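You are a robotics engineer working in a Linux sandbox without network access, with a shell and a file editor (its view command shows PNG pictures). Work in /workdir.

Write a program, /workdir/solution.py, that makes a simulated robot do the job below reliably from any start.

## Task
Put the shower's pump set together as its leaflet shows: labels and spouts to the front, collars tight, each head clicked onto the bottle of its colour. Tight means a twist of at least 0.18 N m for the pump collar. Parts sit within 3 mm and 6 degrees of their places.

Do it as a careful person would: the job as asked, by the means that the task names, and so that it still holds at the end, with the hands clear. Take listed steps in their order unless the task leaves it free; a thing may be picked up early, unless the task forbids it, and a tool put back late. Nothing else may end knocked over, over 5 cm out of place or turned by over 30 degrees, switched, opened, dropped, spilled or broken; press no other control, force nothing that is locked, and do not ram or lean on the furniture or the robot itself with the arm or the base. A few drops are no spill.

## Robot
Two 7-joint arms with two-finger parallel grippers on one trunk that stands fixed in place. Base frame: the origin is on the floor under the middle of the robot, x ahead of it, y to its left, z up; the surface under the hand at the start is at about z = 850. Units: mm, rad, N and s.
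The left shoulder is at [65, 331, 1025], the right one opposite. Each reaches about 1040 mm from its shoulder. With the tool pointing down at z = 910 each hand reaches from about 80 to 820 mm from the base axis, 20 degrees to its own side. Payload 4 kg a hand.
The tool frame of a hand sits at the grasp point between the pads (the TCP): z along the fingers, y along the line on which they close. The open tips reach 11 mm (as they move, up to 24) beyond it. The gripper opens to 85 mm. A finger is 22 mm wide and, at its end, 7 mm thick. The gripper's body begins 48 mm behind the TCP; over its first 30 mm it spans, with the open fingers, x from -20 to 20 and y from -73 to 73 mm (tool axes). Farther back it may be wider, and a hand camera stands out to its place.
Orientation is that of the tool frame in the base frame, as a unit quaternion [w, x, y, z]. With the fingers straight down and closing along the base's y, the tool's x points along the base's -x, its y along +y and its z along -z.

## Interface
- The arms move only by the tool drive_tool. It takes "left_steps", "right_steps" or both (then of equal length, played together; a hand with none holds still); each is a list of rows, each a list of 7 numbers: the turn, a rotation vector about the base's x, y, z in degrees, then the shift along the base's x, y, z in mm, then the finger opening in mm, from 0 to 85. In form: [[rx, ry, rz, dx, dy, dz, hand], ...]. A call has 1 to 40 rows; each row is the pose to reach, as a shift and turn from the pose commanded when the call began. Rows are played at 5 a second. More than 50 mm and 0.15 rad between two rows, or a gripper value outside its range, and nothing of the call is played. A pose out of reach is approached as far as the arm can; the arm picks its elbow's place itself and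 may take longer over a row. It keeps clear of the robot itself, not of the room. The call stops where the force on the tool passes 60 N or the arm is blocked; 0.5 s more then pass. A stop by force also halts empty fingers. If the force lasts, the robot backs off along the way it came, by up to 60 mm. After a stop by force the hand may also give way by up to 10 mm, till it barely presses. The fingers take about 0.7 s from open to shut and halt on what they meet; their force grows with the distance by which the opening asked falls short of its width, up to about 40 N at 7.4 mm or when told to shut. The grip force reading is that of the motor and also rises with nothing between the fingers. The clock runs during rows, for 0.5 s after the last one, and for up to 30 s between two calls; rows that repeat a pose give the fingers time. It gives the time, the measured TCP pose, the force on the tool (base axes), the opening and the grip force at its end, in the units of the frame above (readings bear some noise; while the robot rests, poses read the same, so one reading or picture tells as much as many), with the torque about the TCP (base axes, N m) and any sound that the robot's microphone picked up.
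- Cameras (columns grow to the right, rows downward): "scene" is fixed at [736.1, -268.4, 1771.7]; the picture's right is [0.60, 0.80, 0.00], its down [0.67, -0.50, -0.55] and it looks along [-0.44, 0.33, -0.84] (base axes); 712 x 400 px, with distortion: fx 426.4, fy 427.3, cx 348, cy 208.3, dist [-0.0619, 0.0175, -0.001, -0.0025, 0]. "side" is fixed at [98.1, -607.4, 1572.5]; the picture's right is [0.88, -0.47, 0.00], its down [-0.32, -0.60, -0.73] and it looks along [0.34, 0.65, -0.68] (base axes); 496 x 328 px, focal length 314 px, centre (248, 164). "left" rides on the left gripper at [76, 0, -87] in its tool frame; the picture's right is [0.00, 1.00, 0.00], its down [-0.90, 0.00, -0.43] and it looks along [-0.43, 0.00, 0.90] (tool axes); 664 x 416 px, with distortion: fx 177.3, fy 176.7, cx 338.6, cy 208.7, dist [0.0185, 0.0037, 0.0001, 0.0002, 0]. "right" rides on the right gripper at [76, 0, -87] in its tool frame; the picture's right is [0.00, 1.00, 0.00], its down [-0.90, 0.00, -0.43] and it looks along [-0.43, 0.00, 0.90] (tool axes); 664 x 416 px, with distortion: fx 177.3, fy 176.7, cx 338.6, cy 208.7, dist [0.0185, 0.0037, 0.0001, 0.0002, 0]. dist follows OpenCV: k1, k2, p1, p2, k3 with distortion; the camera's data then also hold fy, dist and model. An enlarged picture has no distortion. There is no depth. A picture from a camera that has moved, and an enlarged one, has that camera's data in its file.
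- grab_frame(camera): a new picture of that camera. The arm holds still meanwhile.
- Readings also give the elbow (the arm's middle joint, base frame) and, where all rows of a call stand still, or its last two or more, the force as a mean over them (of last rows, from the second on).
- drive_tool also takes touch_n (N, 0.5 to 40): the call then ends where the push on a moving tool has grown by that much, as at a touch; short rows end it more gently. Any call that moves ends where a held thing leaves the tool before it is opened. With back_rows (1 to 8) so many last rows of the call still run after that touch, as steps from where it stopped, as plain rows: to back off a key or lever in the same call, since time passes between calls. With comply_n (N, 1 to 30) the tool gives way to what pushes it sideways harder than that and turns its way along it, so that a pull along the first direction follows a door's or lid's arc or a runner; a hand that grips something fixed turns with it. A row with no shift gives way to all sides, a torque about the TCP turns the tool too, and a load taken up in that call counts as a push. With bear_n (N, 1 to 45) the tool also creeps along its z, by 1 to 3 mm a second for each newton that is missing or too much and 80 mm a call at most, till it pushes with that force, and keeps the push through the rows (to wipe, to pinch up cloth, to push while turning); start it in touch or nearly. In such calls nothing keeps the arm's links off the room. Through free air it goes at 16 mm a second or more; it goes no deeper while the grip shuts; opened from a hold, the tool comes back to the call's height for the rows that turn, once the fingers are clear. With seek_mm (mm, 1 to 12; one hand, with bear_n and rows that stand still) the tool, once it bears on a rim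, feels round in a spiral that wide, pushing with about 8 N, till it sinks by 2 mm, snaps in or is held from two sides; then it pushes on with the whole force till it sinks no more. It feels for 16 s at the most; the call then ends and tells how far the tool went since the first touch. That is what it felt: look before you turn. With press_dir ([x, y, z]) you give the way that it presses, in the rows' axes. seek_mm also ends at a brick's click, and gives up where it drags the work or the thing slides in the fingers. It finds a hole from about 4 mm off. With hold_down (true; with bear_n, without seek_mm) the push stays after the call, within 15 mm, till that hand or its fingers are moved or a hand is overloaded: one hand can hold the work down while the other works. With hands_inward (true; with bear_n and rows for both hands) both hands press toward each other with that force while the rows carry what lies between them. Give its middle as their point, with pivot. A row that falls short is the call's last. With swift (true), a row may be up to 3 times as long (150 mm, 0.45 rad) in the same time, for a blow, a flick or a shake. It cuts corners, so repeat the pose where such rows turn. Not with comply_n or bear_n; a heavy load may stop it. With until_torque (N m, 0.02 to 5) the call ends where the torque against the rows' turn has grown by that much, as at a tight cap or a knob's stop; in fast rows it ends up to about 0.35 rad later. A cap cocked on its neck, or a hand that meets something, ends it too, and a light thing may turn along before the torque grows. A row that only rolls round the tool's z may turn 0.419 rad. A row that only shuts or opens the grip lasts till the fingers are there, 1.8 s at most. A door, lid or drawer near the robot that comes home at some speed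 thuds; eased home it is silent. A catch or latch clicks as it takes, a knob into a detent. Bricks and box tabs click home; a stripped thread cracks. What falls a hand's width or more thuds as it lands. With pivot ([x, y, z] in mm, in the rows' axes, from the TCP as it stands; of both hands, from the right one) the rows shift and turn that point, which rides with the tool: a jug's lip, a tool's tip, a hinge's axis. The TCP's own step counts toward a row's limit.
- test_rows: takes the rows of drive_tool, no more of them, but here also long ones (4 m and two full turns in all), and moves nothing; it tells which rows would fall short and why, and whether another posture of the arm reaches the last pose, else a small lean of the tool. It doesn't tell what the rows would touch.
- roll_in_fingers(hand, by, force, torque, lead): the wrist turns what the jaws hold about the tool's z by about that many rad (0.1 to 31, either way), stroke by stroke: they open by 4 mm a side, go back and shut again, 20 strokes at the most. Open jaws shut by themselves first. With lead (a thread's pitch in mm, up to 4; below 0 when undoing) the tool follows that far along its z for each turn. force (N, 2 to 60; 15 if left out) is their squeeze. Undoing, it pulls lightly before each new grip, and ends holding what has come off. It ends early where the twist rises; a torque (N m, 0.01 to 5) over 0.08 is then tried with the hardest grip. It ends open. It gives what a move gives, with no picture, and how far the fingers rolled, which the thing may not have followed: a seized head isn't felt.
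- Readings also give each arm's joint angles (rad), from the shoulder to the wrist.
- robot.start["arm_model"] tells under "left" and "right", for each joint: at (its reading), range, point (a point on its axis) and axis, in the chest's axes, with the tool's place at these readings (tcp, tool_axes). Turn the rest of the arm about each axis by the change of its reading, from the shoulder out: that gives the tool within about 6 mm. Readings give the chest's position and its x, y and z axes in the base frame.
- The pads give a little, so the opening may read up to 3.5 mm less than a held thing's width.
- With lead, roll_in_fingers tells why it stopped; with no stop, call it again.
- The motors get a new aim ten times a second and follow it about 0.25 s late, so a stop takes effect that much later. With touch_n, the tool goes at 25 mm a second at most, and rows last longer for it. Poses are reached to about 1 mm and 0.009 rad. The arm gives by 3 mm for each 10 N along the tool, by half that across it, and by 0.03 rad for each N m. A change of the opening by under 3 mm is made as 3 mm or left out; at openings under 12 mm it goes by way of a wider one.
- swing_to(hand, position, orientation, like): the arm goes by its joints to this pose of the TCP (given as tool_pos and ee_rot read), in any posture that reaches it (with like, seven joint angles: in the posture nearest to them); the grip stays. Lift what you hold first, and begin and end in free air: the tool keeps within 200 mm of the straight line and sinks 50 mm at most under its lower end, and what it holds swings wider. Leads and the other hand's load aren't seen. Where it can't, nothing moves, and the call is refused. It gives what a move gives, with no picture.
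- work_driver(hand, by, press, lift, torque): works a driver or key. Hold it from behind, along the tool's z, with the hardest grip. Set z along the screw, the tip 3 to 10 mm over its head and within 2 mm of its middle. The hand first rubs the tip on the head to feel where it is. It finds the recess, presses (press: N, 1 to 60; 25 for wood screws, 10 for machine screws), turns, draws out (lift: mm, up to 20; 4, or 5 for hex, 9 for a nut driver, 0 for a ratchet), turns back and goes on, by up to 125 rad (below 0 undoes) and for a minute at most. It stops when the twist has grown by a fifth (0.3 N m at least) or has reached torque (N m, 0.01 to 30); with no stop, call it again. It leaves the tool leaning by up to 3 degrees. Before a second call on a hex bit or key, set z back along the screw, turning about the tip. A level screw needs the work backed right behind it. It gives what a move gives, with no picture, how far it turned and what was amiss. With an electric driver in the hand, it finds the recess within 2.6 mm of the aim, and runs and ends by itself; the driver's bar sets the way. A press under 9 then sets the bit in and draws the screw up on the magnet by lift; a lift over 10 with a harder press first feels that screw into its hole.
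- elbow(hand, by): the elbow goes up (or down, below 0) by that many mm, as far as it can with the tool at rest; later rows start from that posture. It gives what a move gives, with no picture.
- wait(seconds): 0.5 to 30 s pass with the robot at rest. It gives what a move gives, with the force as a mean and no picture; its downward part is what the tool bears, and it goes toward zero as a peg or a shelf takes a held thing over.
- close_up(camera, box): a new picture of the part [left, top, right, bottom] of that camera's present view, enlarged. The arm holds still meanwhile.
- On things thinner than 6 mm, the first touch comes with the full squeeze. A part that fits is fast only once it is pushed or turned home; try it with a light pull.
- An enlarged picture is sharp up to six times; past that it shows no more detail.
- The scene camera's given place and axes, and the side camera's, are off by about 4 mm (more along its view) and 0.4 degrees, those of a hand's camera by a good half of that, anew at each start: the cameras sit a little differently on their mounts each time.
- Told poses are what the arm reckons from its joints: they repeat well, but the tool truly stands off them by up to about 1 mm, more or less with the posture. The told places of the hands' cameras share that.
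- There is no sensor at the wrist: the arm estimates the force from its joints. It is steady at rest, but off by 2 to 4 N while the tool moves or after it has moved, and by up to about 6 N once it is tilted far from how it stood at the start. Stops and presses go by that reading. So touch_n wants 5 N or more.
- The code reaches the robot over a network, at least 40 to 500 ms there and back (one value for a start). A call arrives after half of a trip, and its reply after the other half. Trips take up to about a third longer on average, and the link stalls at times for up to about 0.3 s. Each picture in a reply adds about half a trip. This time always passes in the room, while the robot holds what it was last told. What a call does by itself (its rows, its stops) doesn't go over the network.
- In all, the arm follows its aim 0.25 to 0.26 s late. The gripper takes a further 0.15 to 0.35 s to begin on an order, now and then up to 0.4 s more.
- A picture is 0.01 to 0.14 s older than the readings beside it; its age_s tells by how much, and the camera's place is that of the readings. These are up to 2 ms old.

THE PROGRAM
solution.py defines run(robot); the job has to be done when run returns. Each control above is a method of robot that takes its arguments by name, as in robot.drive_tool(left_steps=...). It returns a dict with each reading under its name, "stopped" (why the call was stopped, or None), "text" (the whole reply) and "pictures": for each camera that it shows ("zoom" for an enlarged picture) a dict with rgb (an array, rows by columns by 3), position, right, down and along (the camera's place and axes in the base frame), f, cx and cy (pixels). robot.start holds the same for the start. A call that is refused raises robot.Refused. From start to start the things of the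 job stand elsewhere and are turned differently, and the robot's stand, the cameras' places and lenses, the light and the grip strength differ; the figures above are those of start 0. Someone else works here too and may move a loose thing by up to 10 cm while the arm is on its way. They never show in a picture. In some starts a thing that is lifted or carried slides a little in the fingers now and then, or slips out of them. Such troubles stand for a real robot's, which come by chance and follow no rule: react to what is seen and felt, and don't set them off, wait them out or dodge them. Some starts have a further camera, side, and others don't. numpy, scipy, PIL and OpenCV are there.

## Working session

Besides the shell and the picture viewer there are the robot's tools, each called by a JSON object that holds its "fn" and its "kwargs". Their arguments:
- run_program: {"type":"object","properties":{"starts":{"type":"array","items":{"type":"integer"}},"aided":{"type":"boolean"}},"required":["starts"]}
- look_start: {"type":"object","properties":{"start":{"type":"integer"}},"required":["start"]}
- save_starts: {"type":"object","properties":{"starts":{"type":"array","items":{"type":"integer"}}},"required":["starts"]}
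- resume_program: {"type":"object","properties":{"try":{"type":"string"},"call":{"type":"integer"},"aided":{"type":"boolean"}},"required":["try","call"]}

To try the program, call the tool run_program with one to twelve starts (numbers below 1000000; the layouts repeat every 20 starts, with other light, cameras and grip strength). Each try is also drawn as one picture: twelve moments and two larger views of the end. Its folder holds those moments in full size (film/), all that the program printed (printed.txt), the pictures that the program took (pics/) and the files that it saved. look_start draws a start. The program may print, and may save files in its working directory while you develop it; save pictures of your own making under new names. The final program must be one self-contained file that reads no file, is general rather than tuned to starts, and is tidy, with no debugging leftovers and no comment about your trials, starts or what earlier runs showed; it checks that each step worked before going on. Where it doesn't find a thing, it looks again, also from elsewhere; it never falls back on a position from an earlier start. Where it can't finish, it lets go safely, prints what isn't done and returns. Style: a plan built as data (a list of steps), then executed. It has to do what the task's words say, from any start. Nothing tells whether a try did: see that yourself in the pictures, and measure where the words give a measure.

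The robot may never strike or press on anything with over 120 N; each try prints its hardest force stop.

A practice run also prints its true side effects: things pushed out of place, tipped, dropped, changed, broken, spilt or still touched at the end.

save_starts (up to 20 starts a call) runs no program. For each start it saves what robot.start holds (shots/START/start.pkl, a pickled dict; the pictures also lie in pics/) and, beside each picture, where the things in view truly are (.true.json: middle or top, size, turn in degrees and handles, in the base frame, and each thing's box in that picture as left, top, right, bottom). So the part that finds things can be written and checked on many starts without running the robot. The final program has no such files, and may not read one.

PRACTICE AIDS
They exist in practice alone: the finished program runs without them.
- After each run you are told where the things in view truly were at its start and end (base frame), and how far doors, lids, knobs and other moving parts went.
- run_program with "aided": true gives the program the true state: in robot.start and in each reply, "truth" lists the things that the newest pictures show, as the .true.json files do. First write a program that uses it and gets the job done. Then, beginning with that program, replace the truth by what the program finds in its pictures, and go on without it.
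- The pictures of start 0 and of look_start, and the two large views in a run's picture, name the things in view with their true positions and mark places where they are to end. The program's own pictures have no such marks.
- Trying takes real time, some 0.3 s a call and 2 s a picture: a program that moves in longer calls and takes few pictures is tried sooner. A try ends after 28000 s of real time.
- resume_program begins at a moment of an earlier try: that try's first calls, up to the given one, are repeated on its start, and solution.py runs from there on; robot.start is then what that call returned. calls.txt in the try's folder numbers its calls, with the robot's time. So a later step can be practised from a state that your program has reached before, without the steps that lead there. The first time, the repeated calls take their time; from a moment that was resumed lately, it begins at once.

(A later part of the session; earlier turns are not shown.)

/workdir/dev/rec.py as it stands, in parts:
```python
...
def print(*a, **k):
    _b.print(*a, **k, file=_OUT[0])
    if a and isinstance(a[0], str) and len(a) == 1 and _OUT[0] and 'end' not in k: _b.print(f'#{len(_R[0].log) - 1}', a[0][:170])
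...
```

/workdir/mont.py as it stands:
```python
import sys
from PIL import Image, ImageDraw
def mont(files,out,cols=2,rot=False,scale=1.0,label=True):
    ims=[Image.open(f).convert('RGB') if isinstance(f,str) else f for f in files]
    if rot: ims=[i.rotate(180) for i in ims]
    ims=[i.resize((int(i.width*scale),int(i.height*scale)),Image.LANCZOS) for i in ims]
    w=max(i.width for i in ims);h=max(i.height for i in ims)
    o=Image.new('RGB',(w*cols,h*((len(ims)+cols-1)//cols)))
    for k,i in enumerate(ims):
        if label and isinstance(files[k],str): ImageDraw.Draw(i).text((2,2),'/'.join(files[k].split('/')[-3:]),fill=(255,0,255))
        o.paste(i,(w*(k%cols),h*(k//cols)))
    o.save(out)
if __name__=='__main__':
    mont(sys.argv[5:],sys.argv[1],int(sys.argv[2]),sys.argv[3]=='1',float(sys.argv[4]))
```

```bash
cd /workdir; cat src/50_survey.py src/70_plan.py dev/rec.py
```

```text
# ---------------------------------------------------------------------------
# Looking over the bench.
# ---------------------------------------------------------------------------

HIGH = NOMINAL_TABLE + 300


def retry(what, attempts):
    """Makes one attempt after the other until one works."""
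    for attempt in attempts:
        try:
            return attempt()
        except Trouble as trouble:
            print(f"{what}: {trouble}")
    raise Trouble(f"gave up {what}")


class Scout:
    """Moves the hand cameras about to find things."""

    def __init__(self, arms, bench):
        self.arms, self.bench = arms, bench

    def other(self, arm):
        return self.arms["right" if arm.side == "left" else "left"]

    def stand_by(self, arm):
        """Takes the arm to its own side, from where its camera watches the caddy."""
        x, y = self.bench.caddy.pose[:2, 3]
        post = tool_pose((x - 50, y + arm.sign * 320, self.bench.table + 230), 0, (-arm.sign * 40, 0, 0))
        if norm(arm.aim - post) > 20:
            arm.travel(post, self.bench.table + 250)

    def take_turn(self, arm):
        self.stand_by(self.other(arm))

    def overview(self, x):
        for arm in self.arms.values():
            arm.rise(max(0.0, HIGH - arm.aim[2, 3]), 35.0)
        for arm in sorted(self.arms.values(), key=lambda arm: arm.sign * arm.aim[1, 3]):
            arm.move(tool_pose((x, arm.sign * 220, HIGH + 50), 0), grip=85)
        views = []
        for arm in self.arms.values():
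            views += [arm.look((x + 20, arm.sign * y, NOMINAL_TABLE), 760) for y in (60, 380)]
            balance(arm.camera, views[-2:], grid(span(x - 140, x + 100, 10), span(-550, 550, 10), [NOMINAL_TABLE]))
        return views

    def calibrate(self, arm):
        """Looks at the caddy and the fingers from three sides; gives the table's height."""
        caddy = self.bench.caddy
        natural = heading(caddy.middle - arm.shoulder)
        views, finger_views = [], []
        for azimuth, height in ((-110, 210), (110, 210), (0, 280)):
            goal = tool_pose((*caddy.middle[:2], NOMINAL_TABLE + height), natural + azimuth)
            arm.travel(goal, NOMINAL_TABLE + 210, grip=40)
            views.append(arm.look(caddy.middle, 420))
            finger_views.append(arm.look(carry(arm.pose, (0, 0, 16)), 88))
        pose, share, finger_share = calibrate(arm.camera, finger_views, views, CADDY, caddy.pose)
        print("calibrated", arm.side, pose[:3, 3], share, finger_share, arm.camera.mount[:3, 3])  # DEV
        if min(share, finger_share) < 0.7:
            raise Trouble(f"the {arm.side} camera could not be measured against the caddy")
        caddy.pose = pose
        return pose[2, 3]

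    def find_fixtures(self, x):
        bench, views = self.bench, self.overview(x)
        if not bench.find_fixture(bench.caddy, views, (220, -350), (700, 350)):
            raise Trouble("the caddy was not found")
        heights = []
        for arm in self.arms.values():
            self.take_turn(arm)
            heights.append(self.calibrate(arm))
        bench.table = bench.caddy.pose[2, 3] = np.mean(heights)
        for arm, height in zip(self.arms.values(), heights):
            arm.camera.mount = shift(z=height - bench.table) @ arm.camera.mount
        y = bench.caddy.pose[1, 3]
        for thing, low, high in (
            (bench.trays["left"], (220, y + 100), (700, y + 600)),
            (bench.trays["right"], (220, y - 600), (700, y - 100)),
            (bench.leaflet, (400, -400), (850, 400)),
        ):
            if not bench.find_fixture(thing, views, low, high):
                raise Trouble(f"a {thing.name} was not found")

    def view_from(self, arm, eye, point):
        """Takes the camera to the eye's place, or as near as it gets, and has it face the point."""
        home = np.array([arm.shoulder[0] + 400, arm.shoulder[1], eye[2]])
        for place in np.linspace(eye, home, 20):
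            lean = np.clip(np.degrees(np.arctan2(point[0] - place[0], place[2] - point[2])) + 4, -12, 25)
            pose = tool_pose((0, 0, 0), 0, (0, -lean, 0))
            pose = shift(*(place - (pose @ arm.camera.mount)[:3, 3])) @ pose
            if arm.reaches(pose):
                break
        arm.travel(pose, self.bench.table + 220, grip=85)

    def scan(self, arm, centre, tall):
        """Pictures of the table round the centre, from three places."""
        self.take_turn(arm)
        height, width = (380, 480) if tall else (310, 340)
        centre, views = np.array([*centre[:2], self.bench.table]), []
        for x, y in ((0.3, -0.33), (-0.08, 0), (0.3, 0.33))[:: arm.sign]:
            self.view_from(arm, centre + (x * width, y * width, height), centre)
            views += [arm.look(centre + (dx, 0.6 * y * width, 20), width) for dx in (-80, 90)]
        return views

    def survey(self):
        """Finds the caddy, the trays and the leaflet, and then the parts on and round the trays."""
        bench = self.bench
        retry("looking over the bench", [functools.partial(self.find_fixtures, x) for x in (400, 470, 340, 420)])
        for side, parts in bench.kits.items():
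            centre = bench.trays[side].middle
            views = self.scan(self.arms[side], centre, side == "left")
            for name in dict.fromkeys(part.name for part in parts):
                bench.find_parts([part for part in parts if part.name == name], views, centre)
            for part in parts:
                self.find_front(self.arms[side], part, views)

    def nearest_arm(self, point):
        return self.arms["left" if point[1] > self.bench.caddy.pose[1, 3] else "right"]

    def search(self, part, last_seen):
        """Looks for a part where it was last seen, then all over the bench."""
        bench = self.bench
        tall = part in bench.kits["left"]
        own, far = (bench.trays[side].middle for side in ("left", "right")[:: 1 if tall else -1])
        places = [own + (-70, 0, 0), bench.caddy.middle, own + (0, np.sign(own[1] - far[1]) * 150, 0), far]
        for centre in places if last_seen is None else [last_seen]:
            arm = self.nearest_arm(centre)
            views = self.scan(arm, centre, tall)
            bench.find_parts([part], views, centre)
            self.find_front(arm, part, views)
            if part.pose is not None:
                return
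        raise Trouble(f"the {part.name} was not found")

    def find_front(self, arm, part, views):
        """Finds a bottle's label, looking at its sides if need be; without one it counts as not found."""
        if part.kind != "bottle" or part.pose is None or self.bench.find_label(part, views):
            return
        centre = part.pose[:3, 3]
        sides = [(part.pose @ turn(z=angle))[:3, 0] for angle in range(0, 360, 90)]
        for outward in sorted(sides, key=lambda side: side[0]):
            self.view_from(arm, centre + 150 * outward + 330 * UP, centre)
            if self.bench.find_label(part, [arm.look(part.middle, 200)]):
                return
        part.pose = None


# ---------------------------------------------------------------------------
# The plan.
# ---------------------------------------------------------------------------


@dataclass(frozen=True, eq=False)
class Joint:
    """Where a part sits on the part of another joint, or in the caddy.

    The seat is where its foot ends. The others are heights over the seat: where it first
    meets its base, where it is let go, and where it then rests until it is made fast.
    """

    part: str
    base: "Joint"
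    seat: tuple
    mouth: float
    release: float
    rest: float = 0.0

    @property
    def level(self):
        return self.seat[2] + (self.base.level if self.base else 0.0)

    def __str__(self):
        base = self.base
        while base and base.base:
            base = base.base
        return f"the {self.part} of the {base.part}" if base else f"the {self.part}"


@dataclass(frozen=True)
class Step:
    action: str
    joint: Joint

    def __str__(self):
        return f"{self.action} {self.joint}"


def make_plan():
    """The leaflet's steps, in its order."""
    bottles = [Joint(f"{colour} bottle", None, (*pocket, 18), 24, 0.5) for colour, pocket in POCKETS.items()]
    barrels = [Joint("barrel", bottle, (0, 0, 6), 46, 9.5) for bottle in bottles]
    springs = [Joint("spring", barrel, (0, 0, 72), 38, 29) for barrel in barrels]
    pistons = [Joint("piston", barrel, (0, 0, 94), 16, 0.5) for barrel in barrels]
    collars = [Joint("collar", barrel, (0, 0, 96), 42, 8.3, 8) for barrel in barrels]
    heads = [Joint(f"{colour} head", collar, (0, 0, 33), 9, 1.2, 1.2) for colour, collar in zip(POCKETS, collars)]
    brush = Joint("brush", None, (*BRUSH_SOCKET, 18), 26, 1.5)
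    funnel = Joint("funnel", None, (*FUNNEL_SOCKET, 18), 22, 1.5)
    return [
        *(Step("insert", joint) for joint in bottles + barrels + springs + pistons),
        *(Step(action, joint) for joint in collars for action in ("insert", "tighten")),
        *(Step(action, joint) for joint in heads for action in ("insert", "click")),
        *(Step("insert", joint) for joint in (brush, funnel)),
    ]


def carry_out(fitter, step):
    print("STEP", step, now())  # DEV
    try:
        getattr(fitter, step.action)(step.joint)
    except Trouble:
        fitter.withdraw()
        raise


def run(robot):
    readings = dict(robot.start)
    scout = Scout({side: Arm(robot, side, readings) for side in ("left", "right")}, Bench())
    fitter, plan = Fitter(scout), make_plan()
    try:
        scout, fitter, plan = restore(robot, scout, fitter, plan) or (scout.survey(), (scout, fitter, plan))[1]  # DEV: scout.survey()
        while plan:
            checkpoint(robot, scout, fitter, plan)  # DEV
            devretry(fitter, plan, f"to {plan[0]}", [functools.partial(carry_out, fitter, plan[0])] * 3)  # DEV: retry(f"to {plan[0]}", [functools.partial(carry_out, fitter, plan[0])] * 6)
            plan.pop(0)
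    except Trouble as trouble:
        print(f"{trouble}. Not done: {'; '.join(map(str, plan))}.")
    try:
        fitter.put_back()
        for arm in scout.arms.values():
            scout.stand_by(arm)
    except Trouble as trouble:
        print(f"The hands could not be taken clear: {trouble}")


# ---- development wrapper: records every call ----
import pickle as _pickle, sys as _sys, traceback as _tb, time as _time, json as _json, builtins as _b
np.set_printoptions(precision=2, suppress=True, linewidth=200)
_T0 = _time.time(); _R = [None]; _OUT = [None]
def now(): return f'[real {_time.time() - _T0:.0f} cpu {_time.process_time():.0f}]'
def print(*a, **k):
    _b.print(*a, **k, file=_OUT[0])
    if a and isinstance(a[0], str) and len(a) == 1 and _OUT[0] and 'end' not in k: _b.print(f'#{len(_R[0].log) - 1}', a[0][:170])
def fmt(p): return f"{p[:3,3]} lean {turn_vector(turn_onto(UP,p[:3,2]))[:2]} yaw {heading(p[:,0]):.1f}"
def dbg2(name, items):
    ims = {}
    for k, (o, seen) in enumerate(items):
        v = o.view; first = id(v) not in ims; im = ims.setdefault(id(v), v.rgb.copy())
        uv = v.pixels(carry(seen, o.points)); uv = np.rint(uv[v.frames(uv)]).astype(int); im[uv[:, 1], uv[:, 0]] = (0, 255, 255) if first else (255, 0, 255)
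    cv2.imwrite(f'd{len(_R[0].log) - 1:04d}_{name.replace(" ", "_")}.jpg', np.hstack(list(ims.values()))[..., ::-1], [cv2.IMWRITE_JPEG_QUALITY, 93, cv2.IMWRITE_JPEG_SAMPLING_FACTOR, 0x111111])
def dbg(name, items): dbg2(name, [(Outline(*it), inv(it[0].pose) @ it[2]) for it in items])
class _P(_pickle.Pickler):
    def persistent_id(s, o):
        if isinstance(o, _Rec): return 'robot'
        if isinstance(o, dict) and 'left_tool_pos' in o: return 'readings'
        if isinstance(o, (Shape, type)) or callable(o) and hasattr(o, '__globals__'):
            for k, v in globals().items():
                if v is o: return k
class _U(_pickle.Unpickler):
    def persistent_load(s, k): return s.extra[k] if k in s.extra else globals()[k]
def checkpoint(robot, *state, name='cp'):
    with open(f'{name}{len(robot.log) - 1:04d}.pkl', 'wb') as f: _P(f).dump(state)
def devretry(fitter, plan, what, attempts):
    try: retry(what, attempts)
    except Trouble as t:
        print(str(t)); fitter.put_back(); bad = {plan[0].joint}
        for s in plan[1:]:
            if s.joint in bad or s.joint.base in bad or (plan[0].joint.base and str(s.joint).split()[-2:] == str(plan[0].joint).split()[-2:]): bad.add(s.joint); plan.remove(s)
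def restore(robot, *state):
    if not robot.src: return None
    u = _U(open(f'/workdir/runs/{robot.src}/cp{robot.n:04d}.pkl', 'rb')); R = dict(robot.start); R.update(robot.wait(seconds=0.5)); u.extra = {'robot': robot, 'readings': R}
    return u.load()
class _Rec:
    def __init__(s, robot):
        s._r = robot; s.start = robot.start; s.Refused = robot.Refused; s.src = None
        if robot.start['t'] > 0.5:
            s.src, s.n = _json.load(open('/workdir/dev/resume.json')); s.start = s._fill(_pickle.load(open(f'/workdir/runs/{s.src}/log.pkl', 'rb'))[0][2])
        s.log = [('start', {}, s._strip(s.start))]
    def _fill(s, r):
        q = dict(r); q['pictures'] = {a: dict(b, rgb=cv2.imdecode(b['png'], 1)) for a, b in r.get('pictures', {}).items()}; return q
    def _strip(s, r):
        q = dict(r); q['pictures'] = {a: {'png': cv2.imencode('.png', np.asarray(b['rgb'], np.uint8))[1], **{x: y for x, y in b.items() if x != 'rgb'}} for a, b in r.get('pictures', {}).items()}; return q
    def __getattr__(s, n):
        def f(**k):
            try: r = getattr(s._r, n)(**k)
            except s.Refused as e:
                s.log.append((n, k, {'refused': str(e)})); print('   #', len(s.log) - 1, n, 'REFUSED', e); raise
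            s.log.append((n, k, s._strip(r)))
            if n in ('close_up', 'grab_frame'): print('   #', len(s.log) - 1, 'pic', k['camera'], now())
            elif n == 'test_rows': print('   #', len(s.log) - 1, n, r['text'][:300])
            else:
                h = k.get('hand') or ('left' if 'left_steps' in k else 'right')
                x = ' | '.join(l for l in r['text'].split('\n') if not l.startswith(('left_', 'right_', 'chest', 't:', 'left joints', 'right joints')))
                print('   #', len(s.log) - 1, n[:5], h[0], {a: b for a, b in k.items() if 'steps' not in a and a not in ('hand', 'like', 'position', 'orientation')} or '', 't', r.get('t'), r[h + '_tool_pos'], 'F', r[h + '_wrist_force'], 'Tz', r[h + '_ft_torque'][2], 'op', r[h + '_opening'], r[h + '_finger_force'], 'j7', r[h + '_joint angles'][6], x.replace('the force on the tool changed by as much as was asked; the commanded pose now lies on the row\'s line, as far along as the tool got', 'touch'))
            return r
        return f
_run = run
def run(robot):
    _R[0] = r = _Rec(robot); _OUT[0] = open('out.txt', 'w', buffering=1)
    try: _run(r)
    except Exception: _tb.print_exc(file=_OUT[0]); _b.print(_tb.format_exc()[-600:])
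    finally: print('END', now()); _pickle.dump(r.log, open('log.pkl', 'wb')); _OUT[0].close()
```

```bash
cd /workdir; cat src/60_fitter.py
```

```text
# ---------------------------------------------------------------------------
# Taking the parts and fitting them.
# ---------------------------------------------------------------------------

CARRYING_HEIGHT = 190.0
FINGER_ROOM = 10.0
THREAD_LEAD = 3.0


@dataclass(frozen=True)
class Grip:
    """A part's width and height where it is held, and how far the tips pass that place."""

    width: float
    height: float
    depth: float
    squeeze: float
    spins: tuple = tuple(range(0, 360, 15))

    def tool(self, spin, pitch):
        """The tool's pose in the part's frame."""
        pinch = shift(z=self.height) @ turn(z=spin) @ FINGERS_DOWN @ turn(y=pitch)
        return pinch @ shift(z=self.depth - tip_of(self.width))


GRIPS = {
    "bottle": Grip(24.4, 108, 6, 4),
    "barrel": Grip(24.2, 109.1, 9, 4),
    "spring": Grip(11.8, 17, 6, 3),
    "piston": Grip(8.2, 36, 8, 4),
    "collar": Grip(31.8, 9, 6, 5),
    "head": Grip(22, 10, 7, 6, (-105, -90, -75, 75, 90, 105)),
    "funnel": Grip(42, 51, 7, 3),
    "brush": Grip(20.9, 95, 10, 4),
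}


@dataclass
class Load:
    """A part in a hand: its pose in the tool frame, and the pose that it was taken from."""

    arm: Arm
    part: Thing
    hold: np.ndarray
    origin: np.ndarray

    @property
    def pose(self):
        return self.arm.pose @ self.hold

    @property
    def grip(self):
        return GRIPS[self.part.kind]

    def is_held(self):
        return abs(self.arm.opening - self.grip.width) < 2.0


class Fitter:
    """Carries out the steps of the plan, and checks each of them."""

    def __init__(self, scout):
        self.scout, self.bench = scout, scout.bench
        self.chosen, self.last_seen, self.seated = {}, {}, []
        self.load = None

    # Where the parts belong

    def part_of(self, joint):
        if joint not in self.chosen:
            free = [part for part in self.bench.parts if part.name == joint.part and part not in self.chosen.values()]
            self.chosen[joint] = min(free, key=lambda part: part.pose is None)
        return self.chosen[joint]

    def base_of(self, joint):
        return self.chosen[joint.base] if joint.base else self.bench.caddy

    def goal(self, joint, height=0.0):
        """The part's pose at a height over its seat: upright, facing front, in line with the mouth."""
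        base = self.base_of(joint)
        x, y, _ = carry(base.pose, (*joint.seat[:2], base.height))
        return shift(x, y, self.bench.table + joint.level + height) @ turn(z=heading(self.bench.caddy.pose[:, 0]))

    def forget(self, part, pose):
        self.last_seen[part], part.pose = pose[:3, 3], None

    # Choosing the hand's poses

    def merit(self, arm, tool, opening, part):
        """How well a pose suits the hand: in reach, with room on the way down, upright and facing ahead."""
        if not arm.reaches(tool):
            return -np.inf
        points = carry(tool, gripper_shape(opening).skin)
        points = np.vstack([points, *(points[k::5] + UP * 15 * k for k in range(1, 5))])
        azimuth, tilt = azimuth_and_tilt(tool)
        return self.bench.clearance(points, part, limit=8) - norm(tilt) / 20 - abs(azimuth) / 100

    def best_spin(self, arm, part, goal, hold):
        """The merit of the best turn of a round part about its axis at the goal, and that turn."""
        ahead = -azimuth_and_tilt(goal @ inv(hold))[0]
        spins = ahead + np.arange(0, 360, 20) if part.round else [0]
        opening = GRIPS[part.kind].width + FINGER_ROOM
        return max((self.merit(arm, goal @ turn(z=spin) @ inv(hold), opening, part), spin) for spin in spins)

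    def best_grasp(self, arm, part, goal):
        """The tool's pose in the part's frame that suits best both where it is and where it goes."""
        grip, best, most = GRIPS[part.kind], None, -np.inf
        for pitch in (0, 15, -15, 30, -30):
            placing = None
            for spin in grip.spins:
                grasp = grip.tool(spin, pitch)
                if placing is None or not part.round:
                    placing, _ = self.best_spin(arm, part, goal, inv(grasp))
                merit = placing + self.merit(arm, part.pose @ grasp, grip.width + FINGER_ROOM, part)
                if merit > most:
                    best, most = grasp, merit
            print("grasp", part.name, pitch, most, placing)  # DEV
            if pitch == 0 and most > 6 and part.kind not in ("funnel", "brush"):
                break
        if best is None:
            raise Trouble(f"the {part.name} is out of reach")
        return best

    # Taking and letting go

    def take(self, joint):
        part, bench = self.part_of(joint), self.bench
        if part.pose is None:
            self.scout.search(part, self.last_seen.get(part))
        arm, grip = self.scout.nearest_arm(part.middle), GRIPS[part.kind]
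        self.scout.take_turn(arm)
        try:
            grasp = self.best_grasp(arm, part, self.goal(joint, joint.release))
            arm.travel(shift(z=40) @ part.pose @ grasp, bench.table + 230, grip.width + FINGER_ROOM)
            view = arm.look(part.middle, 2 * part.shape.reach + 50)
            lean = 1.0 if part.kind in ("barrel", "brush") else 0.2
            spread = (1, 1, 0.1, lean, lean, 0 if part.round else 2)
            pose, share = align([view], part.shape, part.pose, 3, spread, bench.bodies(part))
            print("PICK", part.name, fmt(pose), "moved", (pose - part.pose)[:3, 3], round(share, 2))  # DEV
            dbg(f"pick {part.name}", [(view, part.shape, pose)])  # DEV
            if share < 0.5:
                raise Trouble(f"the {part.name} is no longer where it was")
            part.pose = pose
            if arm.feel(pose @ grasp, 8, 5) > 2 and arm.feel(pose @ grasp, 8) > 2:
                raise Trouble(f"the fingers met something on their way to the {part.name}")
            arm.set_grip(grip.width - grip.squeeze)
            load = Load(arm, part, inv(arm.pose) @ pose, pose)
            if not load.is_held():
                arm.set_grip(grip.width + FINGER_ROOM)
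                raise Trouble(f"the fingers did not get hold of the {part.name}")
        finally:
            self.forget(part, part.pose)
        load.hold[1, 3] -= carry(load.hold, UP * grip.height)[1]
        self.load = load
        arm.rise(45)

    def let_go(self):
        load, self.load = self.load, None
        self.forget(load.part, load.pose)
        load.arm.set_grip(load.grip.width + FINGER_ROOM)
        load.arm.rise(45, 8)

    def withdraw(self):
        """Lifts both hands clear, and notes whether the load is gone."""
        if self.load:
            self.load.arm.set_grip(self.load.arm.grip)
            if not self.load.is_held():
                self.forget(self.load.part, self.load.pose)
                self.load = None
        for arm in self.scout.arms.values():
            if arm.aim[2, 3] < self.bench.table + 220:
                arm.rise(self.bench.table + 230 - arm.aim[2, 3])

    def put_back(self):
        """Sets a part that is still in the hand down where it was taken from."""
        if self.load:
            arm, tool = self.load.arm, self.load.origin @ inv(self.load.hold)
            arm.travel(shift(z=45) @ tool, self.bench.table + CARRYING_HEIGHT + norm(self.load.hold[:3, 3]))
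            arm.feel(tool, 6)
            self.let_go()

    # Looking at the work

    def both_views(self, arm, point, width):
        return [arm.look(point, width), self.scout.other(arm).look(point, width)]

    def measure(self, joint):
        """Fits the held part and its base to the pictures of both hands."""
        load, base, bench = self.load, self.base_of(joint), self.bench
        part, pinch = load.part, UP * load.grip.height
        top, low = carry(load.pose, UP * part.height), self.goal(joint)[:3, 3]
        low[2] = base.pose[2, 3] + base.height - 10
        own, watch = self.both_views(load.arm, (top + low) / 2, top[2] - low[2] + 2 * part.shape.half[1] + 40)
        tool, hand = own.tool, [(own.hand, own.tool)]

        def outlines(thing, pose, others):
            return [Outline(own, thing.shape, pose, others), Outline(watch, thing.shape, pose, others + hand)]

        held, place = tool @ load.hold, base.pose
        checkpoint(load.arm.robot, self, joint, name="me")  # DEV
        of_part = outlines(part, held, bench.bodies())
        of_base = outlines(base, place, [*bench.bodies(base), (part.shape, held)])
        swings = [tool @ nudged(load.hold, (0, 0, 0, 0, pitch, 0), pinch) for pitch in around(15, 1)]
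        slid = best_trial(of_part, swings, grid(around(7, 0.7), [0], around(7, 0.7)) @ tool[:3, :3].T, 0.6)
        print("slide?", round(support(of_part, held), 2), round(support(of_part, slid), 2))  # DEV
        if support(of_part, slid) > support(of_part, held) + 0.1:
            held = slid
        place = best_trial(of_base, [place], grid(around(4, 0.5), around(4, 0.5), [0]), 0.6)

        def poses(change):
            return tool @ nudged(inv(tool) @ held, change[:6], pinch), nudged(place, change[6:12], UP * base.height)

        def seen_at(change):
            eyes = inv(own.pose), inv(watch.pose) @ shift(*change[12:])
            return [eye @ pose for pose in poses(change) for eye in eyes]

        spread = (2, 0.5, 2, 0.5, 3, 0 if part.round else 2, 1.5, 1.5, 0.5, 0.3, 0.3, 0 if base.round else 1, 1, 1, 1)
        change = fit(of_part + of_base, seen_at, spread)
        shares = [support([each], each.view.pose @ seen) for each, seen in zip(of_part + of_base, seen_at(change))]
        held, place = poses(change)
        d = inv(tool) @ held  # DEV
        print("MEAS", part.name, "hold", carry(d, pinch) - carry(load.hold, pinch), turn_vector(d @ inv(load.hold)), "base", (place - base.pose)[:3, 3], "off", change[12:], np.array(shares), [o.count for o in of_part + of_base])  # DEV
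        dbg2(f"meas {part.name}", zip(of_part + of_base, seen_at(change)))  # DEV
        if max(shares[:2]) < 0.4:
            raise Trouble(f"the {part.name} does not show in the hand")
        load.hold = inv(tool) @ held
        if max(shares[2:]) < 0.5:
            raise Trouble(f"the {base.name} does not show where it was")
        base.pose = shift(z=(base.pose - place)[2, 3]) @ place

    def inspect(self, arm, part, pose):
        """Finds the part near that pose in the pictures of both hands; gives how it lies off the pose."""
        views = self.both_views(arm, carry(pose, UP * (part.height - 15)), max(100, 5 * part.shape.half[0]))
        others = [*self.bench.bodies(part), (views[0].hand, views[0].tool)]
        outlines = outlines_of(views, part.shape, pose, others)
        found = best_trial(outlines, [pose], grid(span(-2, 2, 0.5), span(-2, 2, 0.5), span(-10, 10, 0.5)), 0.6)
        found, share = align(views, part.shape, found, 1, (1, 1, 1, 1, 1, 0 if part.round else 6), others)
        off = inv(pose) @ found
        print("INSP", part.name, fmt(off), "top", carry(off, UP * part.height)[:2], round(share, 2), [o.count for o in outlines])  # DEV
        dbg(f"insp {part.name}", [(view, part.shape, found, others) for view in views])  # DEV
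        if share < 0.45:
            raise Trouble(f"the {part.name} does not show in its place")
        part.pose = found
        return off

    # The steps

    def lower(self, joint):
        """Brings the held part over its seat and lowers it; where it lands on a rim, measures anew."""
        load = self.load
        arm = load.arm
        _, spin = self.best_spin(arm, load.part, self.goal(joint, joint.release), load.hold)

        def tool(height):
            return self.goal(joint, height) @ turn(z=spin) @ inv(load.hold)

        over = self.bench.table + CARRYING_HEIGHT - self.goal(joint)[2, 3]
        arm.travel(tool(over), tool(over)[2, 3])
        self.measure(joint)
        if norm((tool(over) - arm.aim)[:2, 3]) > 3 or norm(turn_vector(tool(over) @ inv(arm.aim))) > 2:
            arm.move(tool(over))
        for attempt in range(3):
            arm.move(tool(joint.mouth + 5), 15)
            self.measure(joint)
            bias = arm.home_in(tool(joint.mouth + 2), load.hold[:3, 3])
            for _ in range(2):
                short = arm.feel(bias @ tool(joint.release), 6)
                print("DOWN", load.part.name, (load.pose - self.goal(joint, joint.release))[:3, 3])  # DEV
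                if short < 1.5:
                    break
            if not load.is_held():
                raise Trouble(f"the {load.part.name} slipped out of the fingers")
            if short < 0.5 * (joint.mouth - joint.release):
                return
        raise Trouble(f"the {load.part.name} did not go in")

    def insert(self, joint):
        part = self.part_of(joint)
        if not self.load:
            self.take(joint)
        arm = self.load.arm
        self.lower(joint)
        self.let_go()
        if part.kind == "spring":
            self.inspect(arm, self.base_of(joint), self.base_of(joint).pose)
            part.pose = self.goal(joint)
            return
        off = self.inspect(arm, part, self.goal(joint, joint.rest))
        if abs(off[2, 3]) > 2.5 or lean_of(off) > 5 or (not part.round and abs(heading(off[:, 0])) > 3.5):
            raise Trouble(f"the {part.name} does not sit right")
        part.pose = shift(z=-off[2, 3]) @ part.pose

    def hand_over(self, part, height, opening):
        """Brings the hand that is nearer upright over the part, its tips at that height of it."""
        arm = min(self.scout.arms.values(), key=lambda arm: norm(arm.aim[:3, 3] - part.middle))
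        tool = tool_pose(carry(part.pose, UP * part.height) + UP * (height - part.height + tip_of(opening)), 0)
        arm.travel(tool, tool[2, 3] + 30, opening)
        return arm

    def tighten(self, joint):
        """Screws the collar down until it turns no further under a twist well over the one asked for."""
        collar = self.part_of(joint)
        self.hand_over(collar, 0.5, 48)
        arm = min(self.scout.arms.values(), key=lambda arm: norm(arm.aim[:3, 3] - collar.middle))
        tight = False
        for by in (18.0, 1.5, 1.5):
            reply = arm.call("roll_in_fingers", hand=arm.side, by=by, lead=THREAD_LEAD, torque=0.3)
            tight = "torque asked" in str(reply["stopped"]) and reply["fingers rolled"] < 0.2
            if tight or not reply["stopped"]:
                break
        arm.aim, arm.grip = arm.pose, arm.opening
        arm.rise(50)
        off = self.inspect(arm, collar, self.goal(joint))
        if not tight or off[2, 3] > 1.5:
            raise Trouble("the collar is not tight yet")

    def click(self, joint):
        """Presses the head with the shut finger tips until it is heard to snap on."""
        head = self.part_of(joint)
        arm = self.hand_over(head, head.height + 4, 0)
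        arm.heard = ""
        arm.feel(shift(z=-40) @ arm.aim, 40)
        arm.rise(40)
        arm.set_grip(42)
        self.inspect(arm, head, self.goal(joint))
        if "snap" not in arm.heard:
            raise Trouble(f"the {head.name} was not heard to click")
```

```bash
cd /workdir; cat dev/lib.py; cat ed.py build.sh; ls runs; ls runs/020_start3 | head -100 | tr '\n' ' '
```

```text
import sys,glob,pickle,json,time,os
sys.path.insert(0,'/workdir')
from PIL import Image
from mont import mont
exec(compile(''.join(open(f).read() for f in sorted(glob.glob('/workdir/src/*.py'))),'ALL','exec'))
np.set_printoptions(precision=2,suppress=True,linewidth=200)
def load(run):
    log=pickle.load(open(run+'/log.pkl','rb')); files=sorted(glob.glob(run+'/pics/*zoom.png'),key=lambda f:int(os.path.basename(f).split('_')[0])); R=dict(log[0][2]); cams={}
    def pose(h):
        p=shift(*R[h+'_tool_pos']); p[:3,:3]=Rotation.from_quat(np.roll(R[h+'_ee_rot'],-1)).as_matrix(); return p
    for h in('left','right'): cams[h]=Camera(inv(pose(h))@picture_pose(R['pictures'][h]))
    V=[];truth=R.get('truth')
    for i,e in enumerate(log[1:],1):
        n,a,r=e[:3]; R.update(r)
        if n=='close_up':
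            p=dict(r['pictures']['zoom']); p['rgb']=cv2.imdecode(p['png'],1) if 'png' in p else np.array(Image.open(files[len(V)]).convert('RGB')); h=a['camera']
            if h not in cams: V.append(None); continue
            t=picture_pose(p)@inv(cams[h].told); t[:3,3]=R[h+'_tool_pos']; v=View(p,cams[h],t,R[h+'_opening']); v.side=h; v.call=i; v.opening=R[h+'_opening']; v.truth=r.get('truth'); V.append(v)
    return V,cams,truth
def draw(v,items,size=330,crop=True,pad=15):
    """items: list of (shape,pose[,others])"""
    U=[v.project(carry(it[1],Outline(v,*it).points)) for it in items]; uv=np.vstack(U)
    if not len(uv): return Image.new('RGB',(size,size))
    if crop:
        lo,hi=uv.min(0)-pad,uv.max(0)+pad; c=(lo+hi)/2; k=size/max(hi-lo); M=np.array([[k,0,size/2-k*c[0]],[0,k,size/2-k*c[1]]]); im=cv2.warpAffine(v.rgb,M,(size,size),flags=cv2.INTER_CUBIC)
    else: k=1; M=np.eye(3)[:2]; im=v.rgb.copy()
    for u,col in zip(U,itertools.cycle([(0,255,255),(255,0,255),(255,255,0)])):
        for p in u*k+M[:,2]: im[int(round(p[1])),int(round(p[0]))]=col
    return Image.fromarray(im)
SURVEYS=sorted(glob.glob('/workdir/runs/00[78]_*'))
def dimfit(make,d0,sig,obs,pose_spread=(1,1,0,0,0,0),rounds=3,reaches=(5,3,3)):
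    """obs: list of (views,pose). Fits dims by keeping the sample count fixed (make must give equal counts)."""
    d=np.array(d0,float); obs=[list(o) for o in obs]
    for it in range(rounds):
        sh=make(d); sens=[make(d+np.eye(len(d))[k]*1e-4) for k in range(len(d))]; H=np.diag(1/np.square(sig)); g=H@(d-d0); allr=[]
        for o in obs:
            o[1],_=align(o[0],sh,o[1],1,pose_spread,reaches=reaches); T=o[1]; R=[];J=[]
            for v in o[0]:
                P,t,ok=sh.contour(T,v.eye); ok&=v.frames(v.project(P)); ok[ok]=~v.hand.hides(v.tool,P[ok],v.eye,.3); ok[ok]=~sh.hides(T,P[ok],v.eye); ol=Outline(v,sh,T)
                if not ol.count: continue
                ol.match(inv(v.pose)@T,reaches[min(it,len(reaches)-1)])
                f=lambda s,T:np.sum((v.project(s.contour(T,v.eye)[0][ok])-ol.matches)*ol.normals,1)[ol.matched]
                r=f(sh,T); R.append(r); J.append(np.array([(f(s,T)-r)/1e-4 for s in sens]+[(f(sh,nudged(T,np.eye(6)[k]*1e-4))-r)/1e-4 for k in range(6) if pose_spread[k]]).T)
            if not R: continue
            r=np.concatenate(R);J=np.vstack(J); w=1/(1+(r/(2 if it<2 else 1))**2)**2; A=J.T@(J*w[:,None]); b=J.T@(w*r); n=len(d); K=A[:n,n:]@inv(A[n:,n:]+1e-3*np.eye(len(A)-n))
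            H+=A[:n,:n]-K@A[n:,:n]; g+=b[:n]-K@b[n:]; allr.append(r)
        d=d-np.linalg.solve(H,g)
    return d,np.median(abs(np.concatenate(allr))),obs
def loadcal(run):
    V,cams,T=load(run); c,things,table=pickle.load(open(run+'/state.pkl','rb'))
    for h in cams: cams[h].mount,cams[h].gains=c[h]
    return V,things,T
def toolat(run,call,h):
    R={}
    for e in pickle.load(open(run+'/log.pkl','rb'))[:call+1]: R.update(e[2])
    p=shift(*R[h+'_tool_pos']); p[:3,:3]=Rotation.from_quat(np.roll(R[h+'_ee_rot'],-1)).as_matrix(); return p,R[h+'_opening']
def dots(v,P,col=(0,255,255)):
    im=v.rgb.copy(); uv=v.project(P)
    for p in uv[v.frames(uv)]: im[int(round(p[1])),int(round(p[0]))]=col
    return Image.fromarray(im)
def plane(v,T,u,w,ur,wr,k=4,g=10,o=(0,0,0)):
    """rectify plane spanned by local axes u (right), w (up) of pose T"""
    a,b=np.meshgrid(np.arange(*ur,1/k),np.arange(wr[1],wr[0],-1/k)); P=carry(T,a[...,None]*np.array(u)+b[...,None]*np.array(w)+o)
    im=cv2.remap(v.rgb,np.float32(v.project(P)),None,cv2.INTER_CUBIC); im=np.uint8(255*(im/255)**.6); ov=im.copy()
    for x in range(int(np.ceil(ur[0]/g))*g,int(ur[1]),g): X=int((x-ur[0])*k); cv2.line(ov,(X,0),(X,9999),(0,255,255)); cv2.putText(im,str(x),(X-8,10),0,.35,(0,0,255))
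    for z in range(int(np.ceil(wr[0]/g))*g,int(wr[1]),g): Y=int((wr[1]-z)*k); cv2.line(ov,(0,Y),(9999,Y),(0,255,255)); cv2.putText(im,str(z),(0,Y+3),0,.35,(0,0,255))
    return Image.fromarray(cv2.addWeighted(im,.75,ov,.25,0))
def facing(v,T):
    d=carry(inv(T),v.eye); return unit(np.array([-d[1],d[0],0]))
class _U(pickle.Unpickler):
    def persistent_load(s,k): return {} if k in('robot','readings') else globals()[k]
def loadcp(run,n=None):
    fs=sorted(glob.glob(run+'/cp*.pkl')); f=fs[0] if n is None else [x for x in fs if int(x[-8:-4])<=n][-1]
    return _U(open(f,'rb')).load()
def loadrun(run):
    V,cams,T=load(run); sc=loadcp(run)[0]
    for h in cams: cams[h].mount,cams[h].gains=sc.arms[h].camera.mount,sc.arms[h].camera.gains
    return {v.call:v for v in V if v},sc.bench
def ed(path,*pairs):
    path='/workdir/'+path; s=open(path).read()
    for p in pairs:
        if len(p)==2:
            assert s.count(p[0])==1,(s.count(p[0]),p[0]); s=s.replace(*p)
        else:
            a=s.index(p[0]); b=s.index(p[1],a+1) if p[1] else len(s); s=s[:a]+p[2]+s[b:]
    open(path,'w').write(s)
#!/bin/bash
cd /workdir; cat src/*.py $1 dev/rec.py > solution.py && python -c "import solution"
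002_start1
003_start0
004_start0
005_start0
005_start26
005_start3
005_start5
006_start0
006_start14
006_start8
007_start1
007_start2
008_start10
008_start11
008_start12
008_start13
008_start4
008_start6
008_start7
008_start9
009_start1
010_start1
011_start1
012_start1
013_start1
014_start1
015_start1
016_start1
017_start1
018_start2
019_start2
020_start3
calls.txt cp0057.pkl cp0079.pkl cp0104.pkl cp0129.pkl cp0150.pkl cp0171.pkl cp0192.pkl cp0225.pkl cp0260.pkl cp0283.pkl cp0323.pkl cp0348.pkl cp0372.pkl d0060_pick_orange_bottle.jpg d0067_meas_orange_bottle.jpg d0071_meas_orange_bottle.jpg d0079_insp_orange_bottle.jpg d0083_pick_green_bottle.jpg d0090_meas_green_bottle.jpg d0093_meas_green_bottle.jpg d0104_insp_green_bottle.jpg d0108_pick_blue_bottle.jpg d0115_meas_blue_bottle.jpg d0118_meas_blue_bottle.jpg d0129_insp_blue_bottle.jpg d0133_pick_barrel.jpg d0140_meas_barrel.jpg d0143_meas_barrel.jpg d0150_insp_barrel.jpg d0154_pick_barrel.jpg d0161_meas_barrel.jpg d0164_meas_barrel.jpg d0171_insp_barrel.jpg d0175_pick_barrel.jpg d0182_meas_barrel.jpg d0185_meas_barrel.jpg d0192_insp_barrel.jpg d0198_pick_spring.jpg d0205_meas_spring.jpg d0209_meas_spring.jpg d0215_meas_spring.jpg d0218_meas_spring.jpg d0225_insp_barrel.jpg d0229_pick_spring.jpg d0244_pick_spring.jpg d0259_pick_spring.jpg d0263_pick_spring.jpg d0270_meas_spring.jpg d0274_meas_spring.jpg d0283_insp_barrel.jpg d0287_pick_piston.jpg d0294_meas_piston.jpg d0303_meas_piston.jpg d0312_meas_piston.jpg d0327_pick_piston.jpg d0334_meas_piston.jpg d0337_meas_piston.jpg d0348_insp_piston.jpg d0352_pick_collar.jpg d0378_pick_brush.jpg d0385_meas_brush.jpg d0388_meas_brush.jpg d0397_insp_brush.jpg d0404_pick_brush.jpg film film.png log.pkl me0067.pkl me0071.pkl me0090.pkl me0093.pkl me0115.pkl me0118.pkl me0140.pkl me0143.pkl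 me0161.pkl me0164.pkl me0182.pkl me0185.pkl me0205.pkl me0209.pkl me0215.pkl me0218.pkl me0270.pkl me0274.pkl me0294.pkl me0303.pkl me0312.pkl me0334.pkl me0337.pkl me0385.pkl me0388.pkl out.txt pics printed.txt solution.py 
```

```bash
cd /workdir; grep -n "STEP" runs/020_start3/out.txt | cut -c1-120; sed -n '/STEP insert the spring of the orange/,/STEP insert the piston of the orange/p' runs/020_start3/out.txt | grep -v " pic " | cut -c1-230 | head -90
```

```text
63:STEP insert the orange bottle [real 98 cpu 23]
95:STEP insert the green bottle [real 143 cpu 27]
130:STEP insert the blue bottle [real 187 cpu 31]
165:STEP insert the barrel of the orange bottle [real 231 cpu 35]
196:STEP insert the barrel of the green bottle [real 267 cpu 38]
227:STEP insert the barrel of the blue bottle [real 301 cpu 40]
258:STEP insert the spring of the orange bottle [real 339 cpu 42]
286:STEP insert the spring of the orange bottle [real 371 cpu 43]
307:STEP insert the spring of the green bottle [real 388 cpu 44]
320:STEP insert the spring of the green bottle [real 397 cpu 44]
343:STEP insert the spring of the green bottle [real 414 cpu 45]
367:STEP insert the spring of the blue bottle [real 431 cpu 46]
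405:STEP insert the piston of the orange bottle [real 469 cpu 47]
427:STEP insert the piston of the orange bottle [real 502 cpu 48]
440:STEP insert the piston of the orange bottle [real 519 cpu 48]
460:STEP insert the piston of the blue bottle [real 556 cpu 49]
499:STEP insert the collar of the blue bottle [real 595 cpu 50]
516:STEP insert the collar of the blue bottle [real 619 cpu 51]
521:STEP insert the collar of the blue bottle [real 623 cpu 51]
532:STEP insert the brush [real 645 cpu 51]
573:STEP insert the brush [real 693 cpu 53]
593:STEP insert the brush [real 714 cpu 54]
STEP insert the spring of the orange bottle [real 339 cpu 42]
   # 193 drive l  t 300.4 [525.8, 133.8, 1099.8] F [0.4, -1.0, -0.3] Tz 0.28 op 34.1 0.0 j7 -0.429 
   # 194 drive l  t 303.3 [396.1, 453.6, 1099.6] F [0.6, -1.6, 1.8] Tz -0.11 op 34.1 0.0 j7 0.785 
   # 195 drive l  t 304.3 [396.6, 452.7, 1080.3] F [0.4, -0.5, 1.2] Tz -0.11 op 34.1 0.1 j7 0.813 
grasp spring 0 10.071688823489733 2.072619309586511
   # 196 drive r  t 306.1 [389.3, -290.8, 1080.4] F [0.3, -0.3, -0.2] Tz 0.04 op 21.7 0.1 j7 -0.106 
   # 197 drive r  t 308.4 [389.3, -291.4, 929.8] F [-0.8, -1.0, 1.7] Tz 0.06 op 21.7 0.0 j7 -0.07 
PICK spring [ 389.42 -291.01  855.24] lean [-0.01 -0.02] yaw 0.0 moved [ 0.4   0.04 -0.  ] 0.84
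   # 199 drive r {'touch_n': 8} t 311.0 [389.4, -291.5, 890.1] F [-1.8, -0.7, 1.7] Tz 0.2 op 21.7 0.1 j7 -0.031 
   # 200 drive r  t 313.0 [389.4, -291.5, 890.2] F [-1.7, -0.6, 1.7] Tz 0.22 op 12.1 17.0 j7 -0.031 
   # 201 drive r  t 314.8 [389.3, -290.9, 935.0] F [-1.1, -0.5, -0.6] Tz -0.07 op 12.1 17.3 j7 -0.061 
   # 202 drive r  t 316.9 [389.3, -291.0, 1075.7] F [-1.0, -1.1, -0.8] Tz 0.01 op 12.1 16.7 j7 -0.103 
   # 203 drive r  t 320.5 [380.9, 180.8, 1074.4] F [-1.1, -2.0, 0.5] Tz -0.09 op 12.1 16.7 j7 -1.03 
slide? 0.56 0.76
MEAS spring hold [ 2.45  0.11 -2.68] [ 0.12 -8.85 -0.01] base [ 0.62 -0.34  0.  ] off [-0.52  0.49 -0.38] [0.82 0.67 0.85 0.73] [53, 28, 140, 135]
   # 206 drive r  t 322.3 [376.7, 179.8, 1072.3] F [-0.4, -0.8, 0.9] Tz -0.05 op 11.5 16.6 j7 -1.082 
   # 207 drive r  t 323.9 [376.8, 179.8, 1021.0] F [-0.8, -1.1, 0.5] Tz -0.02 op 11.5 16.8 j7 -1.105 
slide? 0.77 0.87
MEAS spring hold [-0.46 -0.    5.88] [ 0.04 -9.31 -0.  ] base [-0.36  0.15 -0.12] off [-0.16  0.35 -0.3 ] [0.94 0.76 0.88 0.74] [39, 22, 60, 119]
   # 210 drive_tool REFUSED row 1 steps farther than a row can; nothing moved
   # 211 drive r  t 325.8 [376.8, 179.8, 1021.1] F [-0.8, -1.0, 0.5] Tz 0.0 op 11.5 16.9 j7 -1.105 
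   # 212 drive r  t 327.8 [376.9, 179.7, 1080.2] F [-0.6, -0.5, -0.6] Tz -0.04 op 11.5 16.6 j7 -1.073 
to insert the spring of the orange bottle: drive_tool was refused: row 1 steps farther than a row can; nothing moved
STEP insert the spring of the orange bottle [real 371 cpu 43]
   # 213 drive r  t 329.0 [372.5, 179.9, 1076.5] F [0.6, -0.9, -0.5] Tz 0.04 op 11.5 16.9 j7 -1.171 
slide? 0.6 0.7
MEAS spring hold [ 0.51 -0.05 -0.76] [ 0.08  0.34 -0.  ] base [0.11 0.04 0.04] off [-0.19  0.43 -0.48] [0.85 0.27 0.9  0.72] [45, 37, 119, 135]
   # 216 drive r  t 331.2 [372.7, 180.0, 1025.1] F [-0.1, -0.5, 1.5] Tz 0.02 op 11.5 16.7 j7 -1.215 
slide? 0.64 0.74
MEAS spring hold [-2.8   0.2   5.41] [ 0.01 -7.6  -0.  ] base [ 0.04  0.01 -0.05] off [-0.11  0.38 -0.42] [0.93 0.55 0.96 0.7 ] [44, 38, 62, 122]
   # 219 drive r  t 332.8 [370.9, 179.8, 1028.0] F [0.3, -1.0, -0.7] Tz -0.01 op 11.5 17.0 j7 -1.323 
   # 220 drive r  t 333.6 [370.7, 180.1, 1027.2] F [0.1, -1.3, -0.1] Tz -0.02 op 11.5 17.6 j7 -1.323 
homed 1 [-0.03 -0.07  0.  ] [-0.08  0.18  0.  ]
   # 221 drive r {'touch_n': 6} t 336.0 [371.0, 180.2, 1016.0] F [-0.2, -0.3, 0.8] Tz -0.05 op 11.5 17.1 j7 -1.335 
DOWN spring [ 0.27 -0.05  0.26]
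   # 222 drive r  t 337.4 [371.0, 180.2, 1016.1] F [-0.2, -0.3, 0.8] Tz -0.06 op 21.7 0.1 j7 -1.335 
   # 223 drive r  t 339.4 [370.4, 180.4, 1060.7] F [-0.3, -0.9, -0.1] Tz 0.06 op 21.7 0.1 j7 -1.285 
INSP barrel [-0.52 -0.7   0.2 ] lean [-0.39  0.15] yaw -0.0 top [-0.23  0.05] 0.71 [164, 135]
STEP insert the spring of the green bottle [real 388 cpu 44]
grasp spring 0 -0.8914523981124791 2.08926396991043
grasp spring 15 -0.8914523981124791 0.11712113978308467
grasp spring -15 -0.8914523981124791 -0.0809747259348308
grasp spring 30 -0.8914523981124791 -1.4870717788461678
grasp spring -30 -0.8914523981124791 -1.858540561657454
   # 226 drive r  t 341.4 [370.6, 180.4, 1080.5] F [0.7, -1.0, -0.5] Tz -0.05 op 21.7 0.0 j7 -1.262 
   # 227 drive r  t 344.8 [585.0, -183.7, 1079.8] F [-1.3, 0.1, 0.7] Tz -0.02 op 21.7 0.0 j7 -0.248 
   # 228 drive r  t 347.0 [585.2, -182.6, 924.7] F [-0.5, -0.6, 2.4] Tz 0.17 op 21.7 0.1 j7 -0.232 
PICK spring [ 586.75 -181.32  850.22] lean [ 0.04 -0.08] yaw -0.0 moved [ 1.58  1.56 -0.  ] 0.39
   # 230 drive r  t 351.3 [584.6, -183.0, 1080.0] F [0.1, -0.3, -0.8] Tz -0.04 op 21.7 0.1 j7 -0.243 
to insert the spring of the green bottle: the spring is no longer where it was
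STEP insert the spring of the green bottle [real 397 cpu 44]
   # 231 drive r  t 352.7 [567.9, -109.2, 1084.5] F [-1.8, -0.6, -0.6] Tz 0.08 op 85.2 0.1 j7 -0.372 
   # 234 drive r  t 354.6 [499.6, -180.1, 1070.3] F [-0.2, -0.7, 0.2] Tz 0.04 op 85.2 0.0 j7 -0.351 
   # 235 drive r  t 355.7 [499.9, -180.0, 1063.2] F [-0.3, -1.1, 1.6] Tz 0.1 op 85.2 0.1 j7 -0.353 
   # 238 drive r  t 357.0 [500.3, -179.9, 1070.4] F [-1.4, -0.7, -0.4] Tz -0.05 op 85.2 0.0 j7 -0.351 
   # 239 drive r  t 358.9 [586.8, -294.6, 1090.9] F [-1.1, -0.4, -0.3] Tz 0.03 op 85.2 0.0 j7 -0.021 
grasp spring 0 -0.8849295105532589 2.08926396991043
grasp spring 15 -0.8849295105532589 0.11712113978308467
grasp spring -15 -0.8849295105532589 -0.0809747259348308
grasp spring 30 -0.8849295105532589 -1.4870717788461678
grasp spring -30 -0.8849295105532589 -1.858540561657454
   # 242 drive r  t 361.6 [584.9, -181.8, 1080.4] F [0.0, -0.5, 1.4] Tz 0.17 op 21.7 0.0 j7 -0.234 
   # 243 drive r  t 363.8 [585.5, -182.1, 925.3] F [-1.1, -1.2, 0.2] Tz 0.08 op 21.7 0.0 j7 -0.209 
PICK spring [ 587.12 -181.82  850.26] lean [ 0.03 -0.1 ] yaw -0.0 moved [1.94 0.42 0.  ] 0.4
   # 245 drive r  t 368.0 [585.1, -182.3, 1080.3] F [-0.7, -0.4, -0.2] Tz 0.07 op 21.7 0.0 j7 -0.227 
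to insert the spring of the green bottle: the spring is no longer where it was
STEP insert the spring of the green bottle [real 414 cpu 45]
   # 246 drive r  t 369.9 [568.2, -109.2, 1084.3] F [-0.5, -1.0, 0.3] Tz 0.11 op 85.2 0.1 j7 -0.356 
   # 249 drive r  t 372.1 [499.7, -180.0, 1070.6] F [-0.4, -0.8, 0.4] Tz 0.08 op 85.2 0.0 j7 -0.342 
   # 250 drive r  t 373.1 [500.2, -179.6, 1063.2] F [-0.5, -1.9, 1.6] Tz 0.01 op 85.2 0.1 j7 -0.342 
   # 253 drive r  t 374.4 [499.9, -179.8, 1070.3] F [-0.4, -2.0, -0.7] Tz -0.04 op 85.2 0.0 j7 -0.342 
   # 254 drive r  t 376.3 [586.8, -293.3, 1090.3] F [-1.2, -0.1, 0.5] Tz 0.05 op 85.2 0.0 j7 -0.01 
grasp spring 0 -0.9055088819314694 2.08926396991043
grasp spring 15 -0.9055088819314694 0.11712113978308467
grasp spring -15 -0.9055088819314694 -0.0809747259348308
grasp spring 30 -0.9055088819314694 -1.4870717788461678
grasp spring -30 -0.9055088819314694 -1.858540561657454
   # 257 drive r  t 378.9 [584.5, -181.8, 1080.6] F [-1.2, -1.5, 0.4] Tz -0.06 op 21.7 0.0 j7 -0.216 
   # 258 drive r  t 381.2 [584.9, -182.0, 924.8] F [-0.6, -0.4, 0.6] Tz 0.06 op 21.7 0.0 j7 -0.187 
PICK spring [ 587.07 -182.68  850.26] lean [ 0.01 -0.13] yaw -0.0 moved [ 1.99 -0.56  0.  ] 0.47
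   # 260 drive r  t 385.4 [584.9, -182.1, 1080.3] F [0.7, -0.2, -0.5] Tz 0.17 op 21.7 0.0 j7 -0.211 
to insert the spring of the green bottle: the spring is no longer where it was
gave up to insert the spring of the green bottle
STEP insert the spring of the blue bottle [real 431 cpu 46]
grasp spring 0 -inf -inf
grasp spring 15 4.4821540486779305 0.10833217830464467
grasp spring -15 4.4821540486779305 -0.4534063372628785
grasp spring 30 4.4821540486779305 -1.5367001595937366
grasp spring -30 4.4821540486779305 -2.0626120274943176
   # 261 drive r  t 388.2 [315.2, -77.0, 1080.1] F [0.5, -0.6, 0.7] Tz 0.03 op 21.7 0.1 j7 -1.578 
```

```bash
cd /workdir; cat mont.py; rm -f v/*.png; python mont.py v/a.png 1 0 1 runs/020_start3/d0198* runs/020_start3/d0205* runs/020_start3/d0209* runs/020_start3/d0218* 2>&1 | tail -2; python -c "
from PIL import Image; print(Image.open('v/a.png').size)"
```

```text
import sys
from PIL import Image, ImageDraw
def mont(files,out,cols=2,rot=False,scale=1.0,label=True):
    ims=[Image.open(f).convert('RGB') if isinstance(f,str) else f for f in files]
    if rot: ims=[i.rotate(180) for i in ims]
    ims=[i.resize((int(i.width*scale),int(i.height*scale)),Image.LANCZOS) for i in ims]
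    w=max(i.width for i in ims);h=max(i.height for i in ims)
    o=Image.new('RGB',(w*cols,h*((len(ims)+cols-1)//cols)))
    for k,i in enumerate(ims):
        if label and isinstance(files[k],str): ImageDraw.Draw(i).text((2,2),'/'.join(files[k].split('/')[-3:]),fill=(255,0,255))
        o.paste(i,(w*(k%cols),h*(k//cols)))
    o.save(out)
if __name__=='__main__':
    mont(sys.argv[5:],sys.argv[1],int(sys.argv[2]),sys.argv[3]=='1',float(sys.argv[4]))
(1328, 1660)
```

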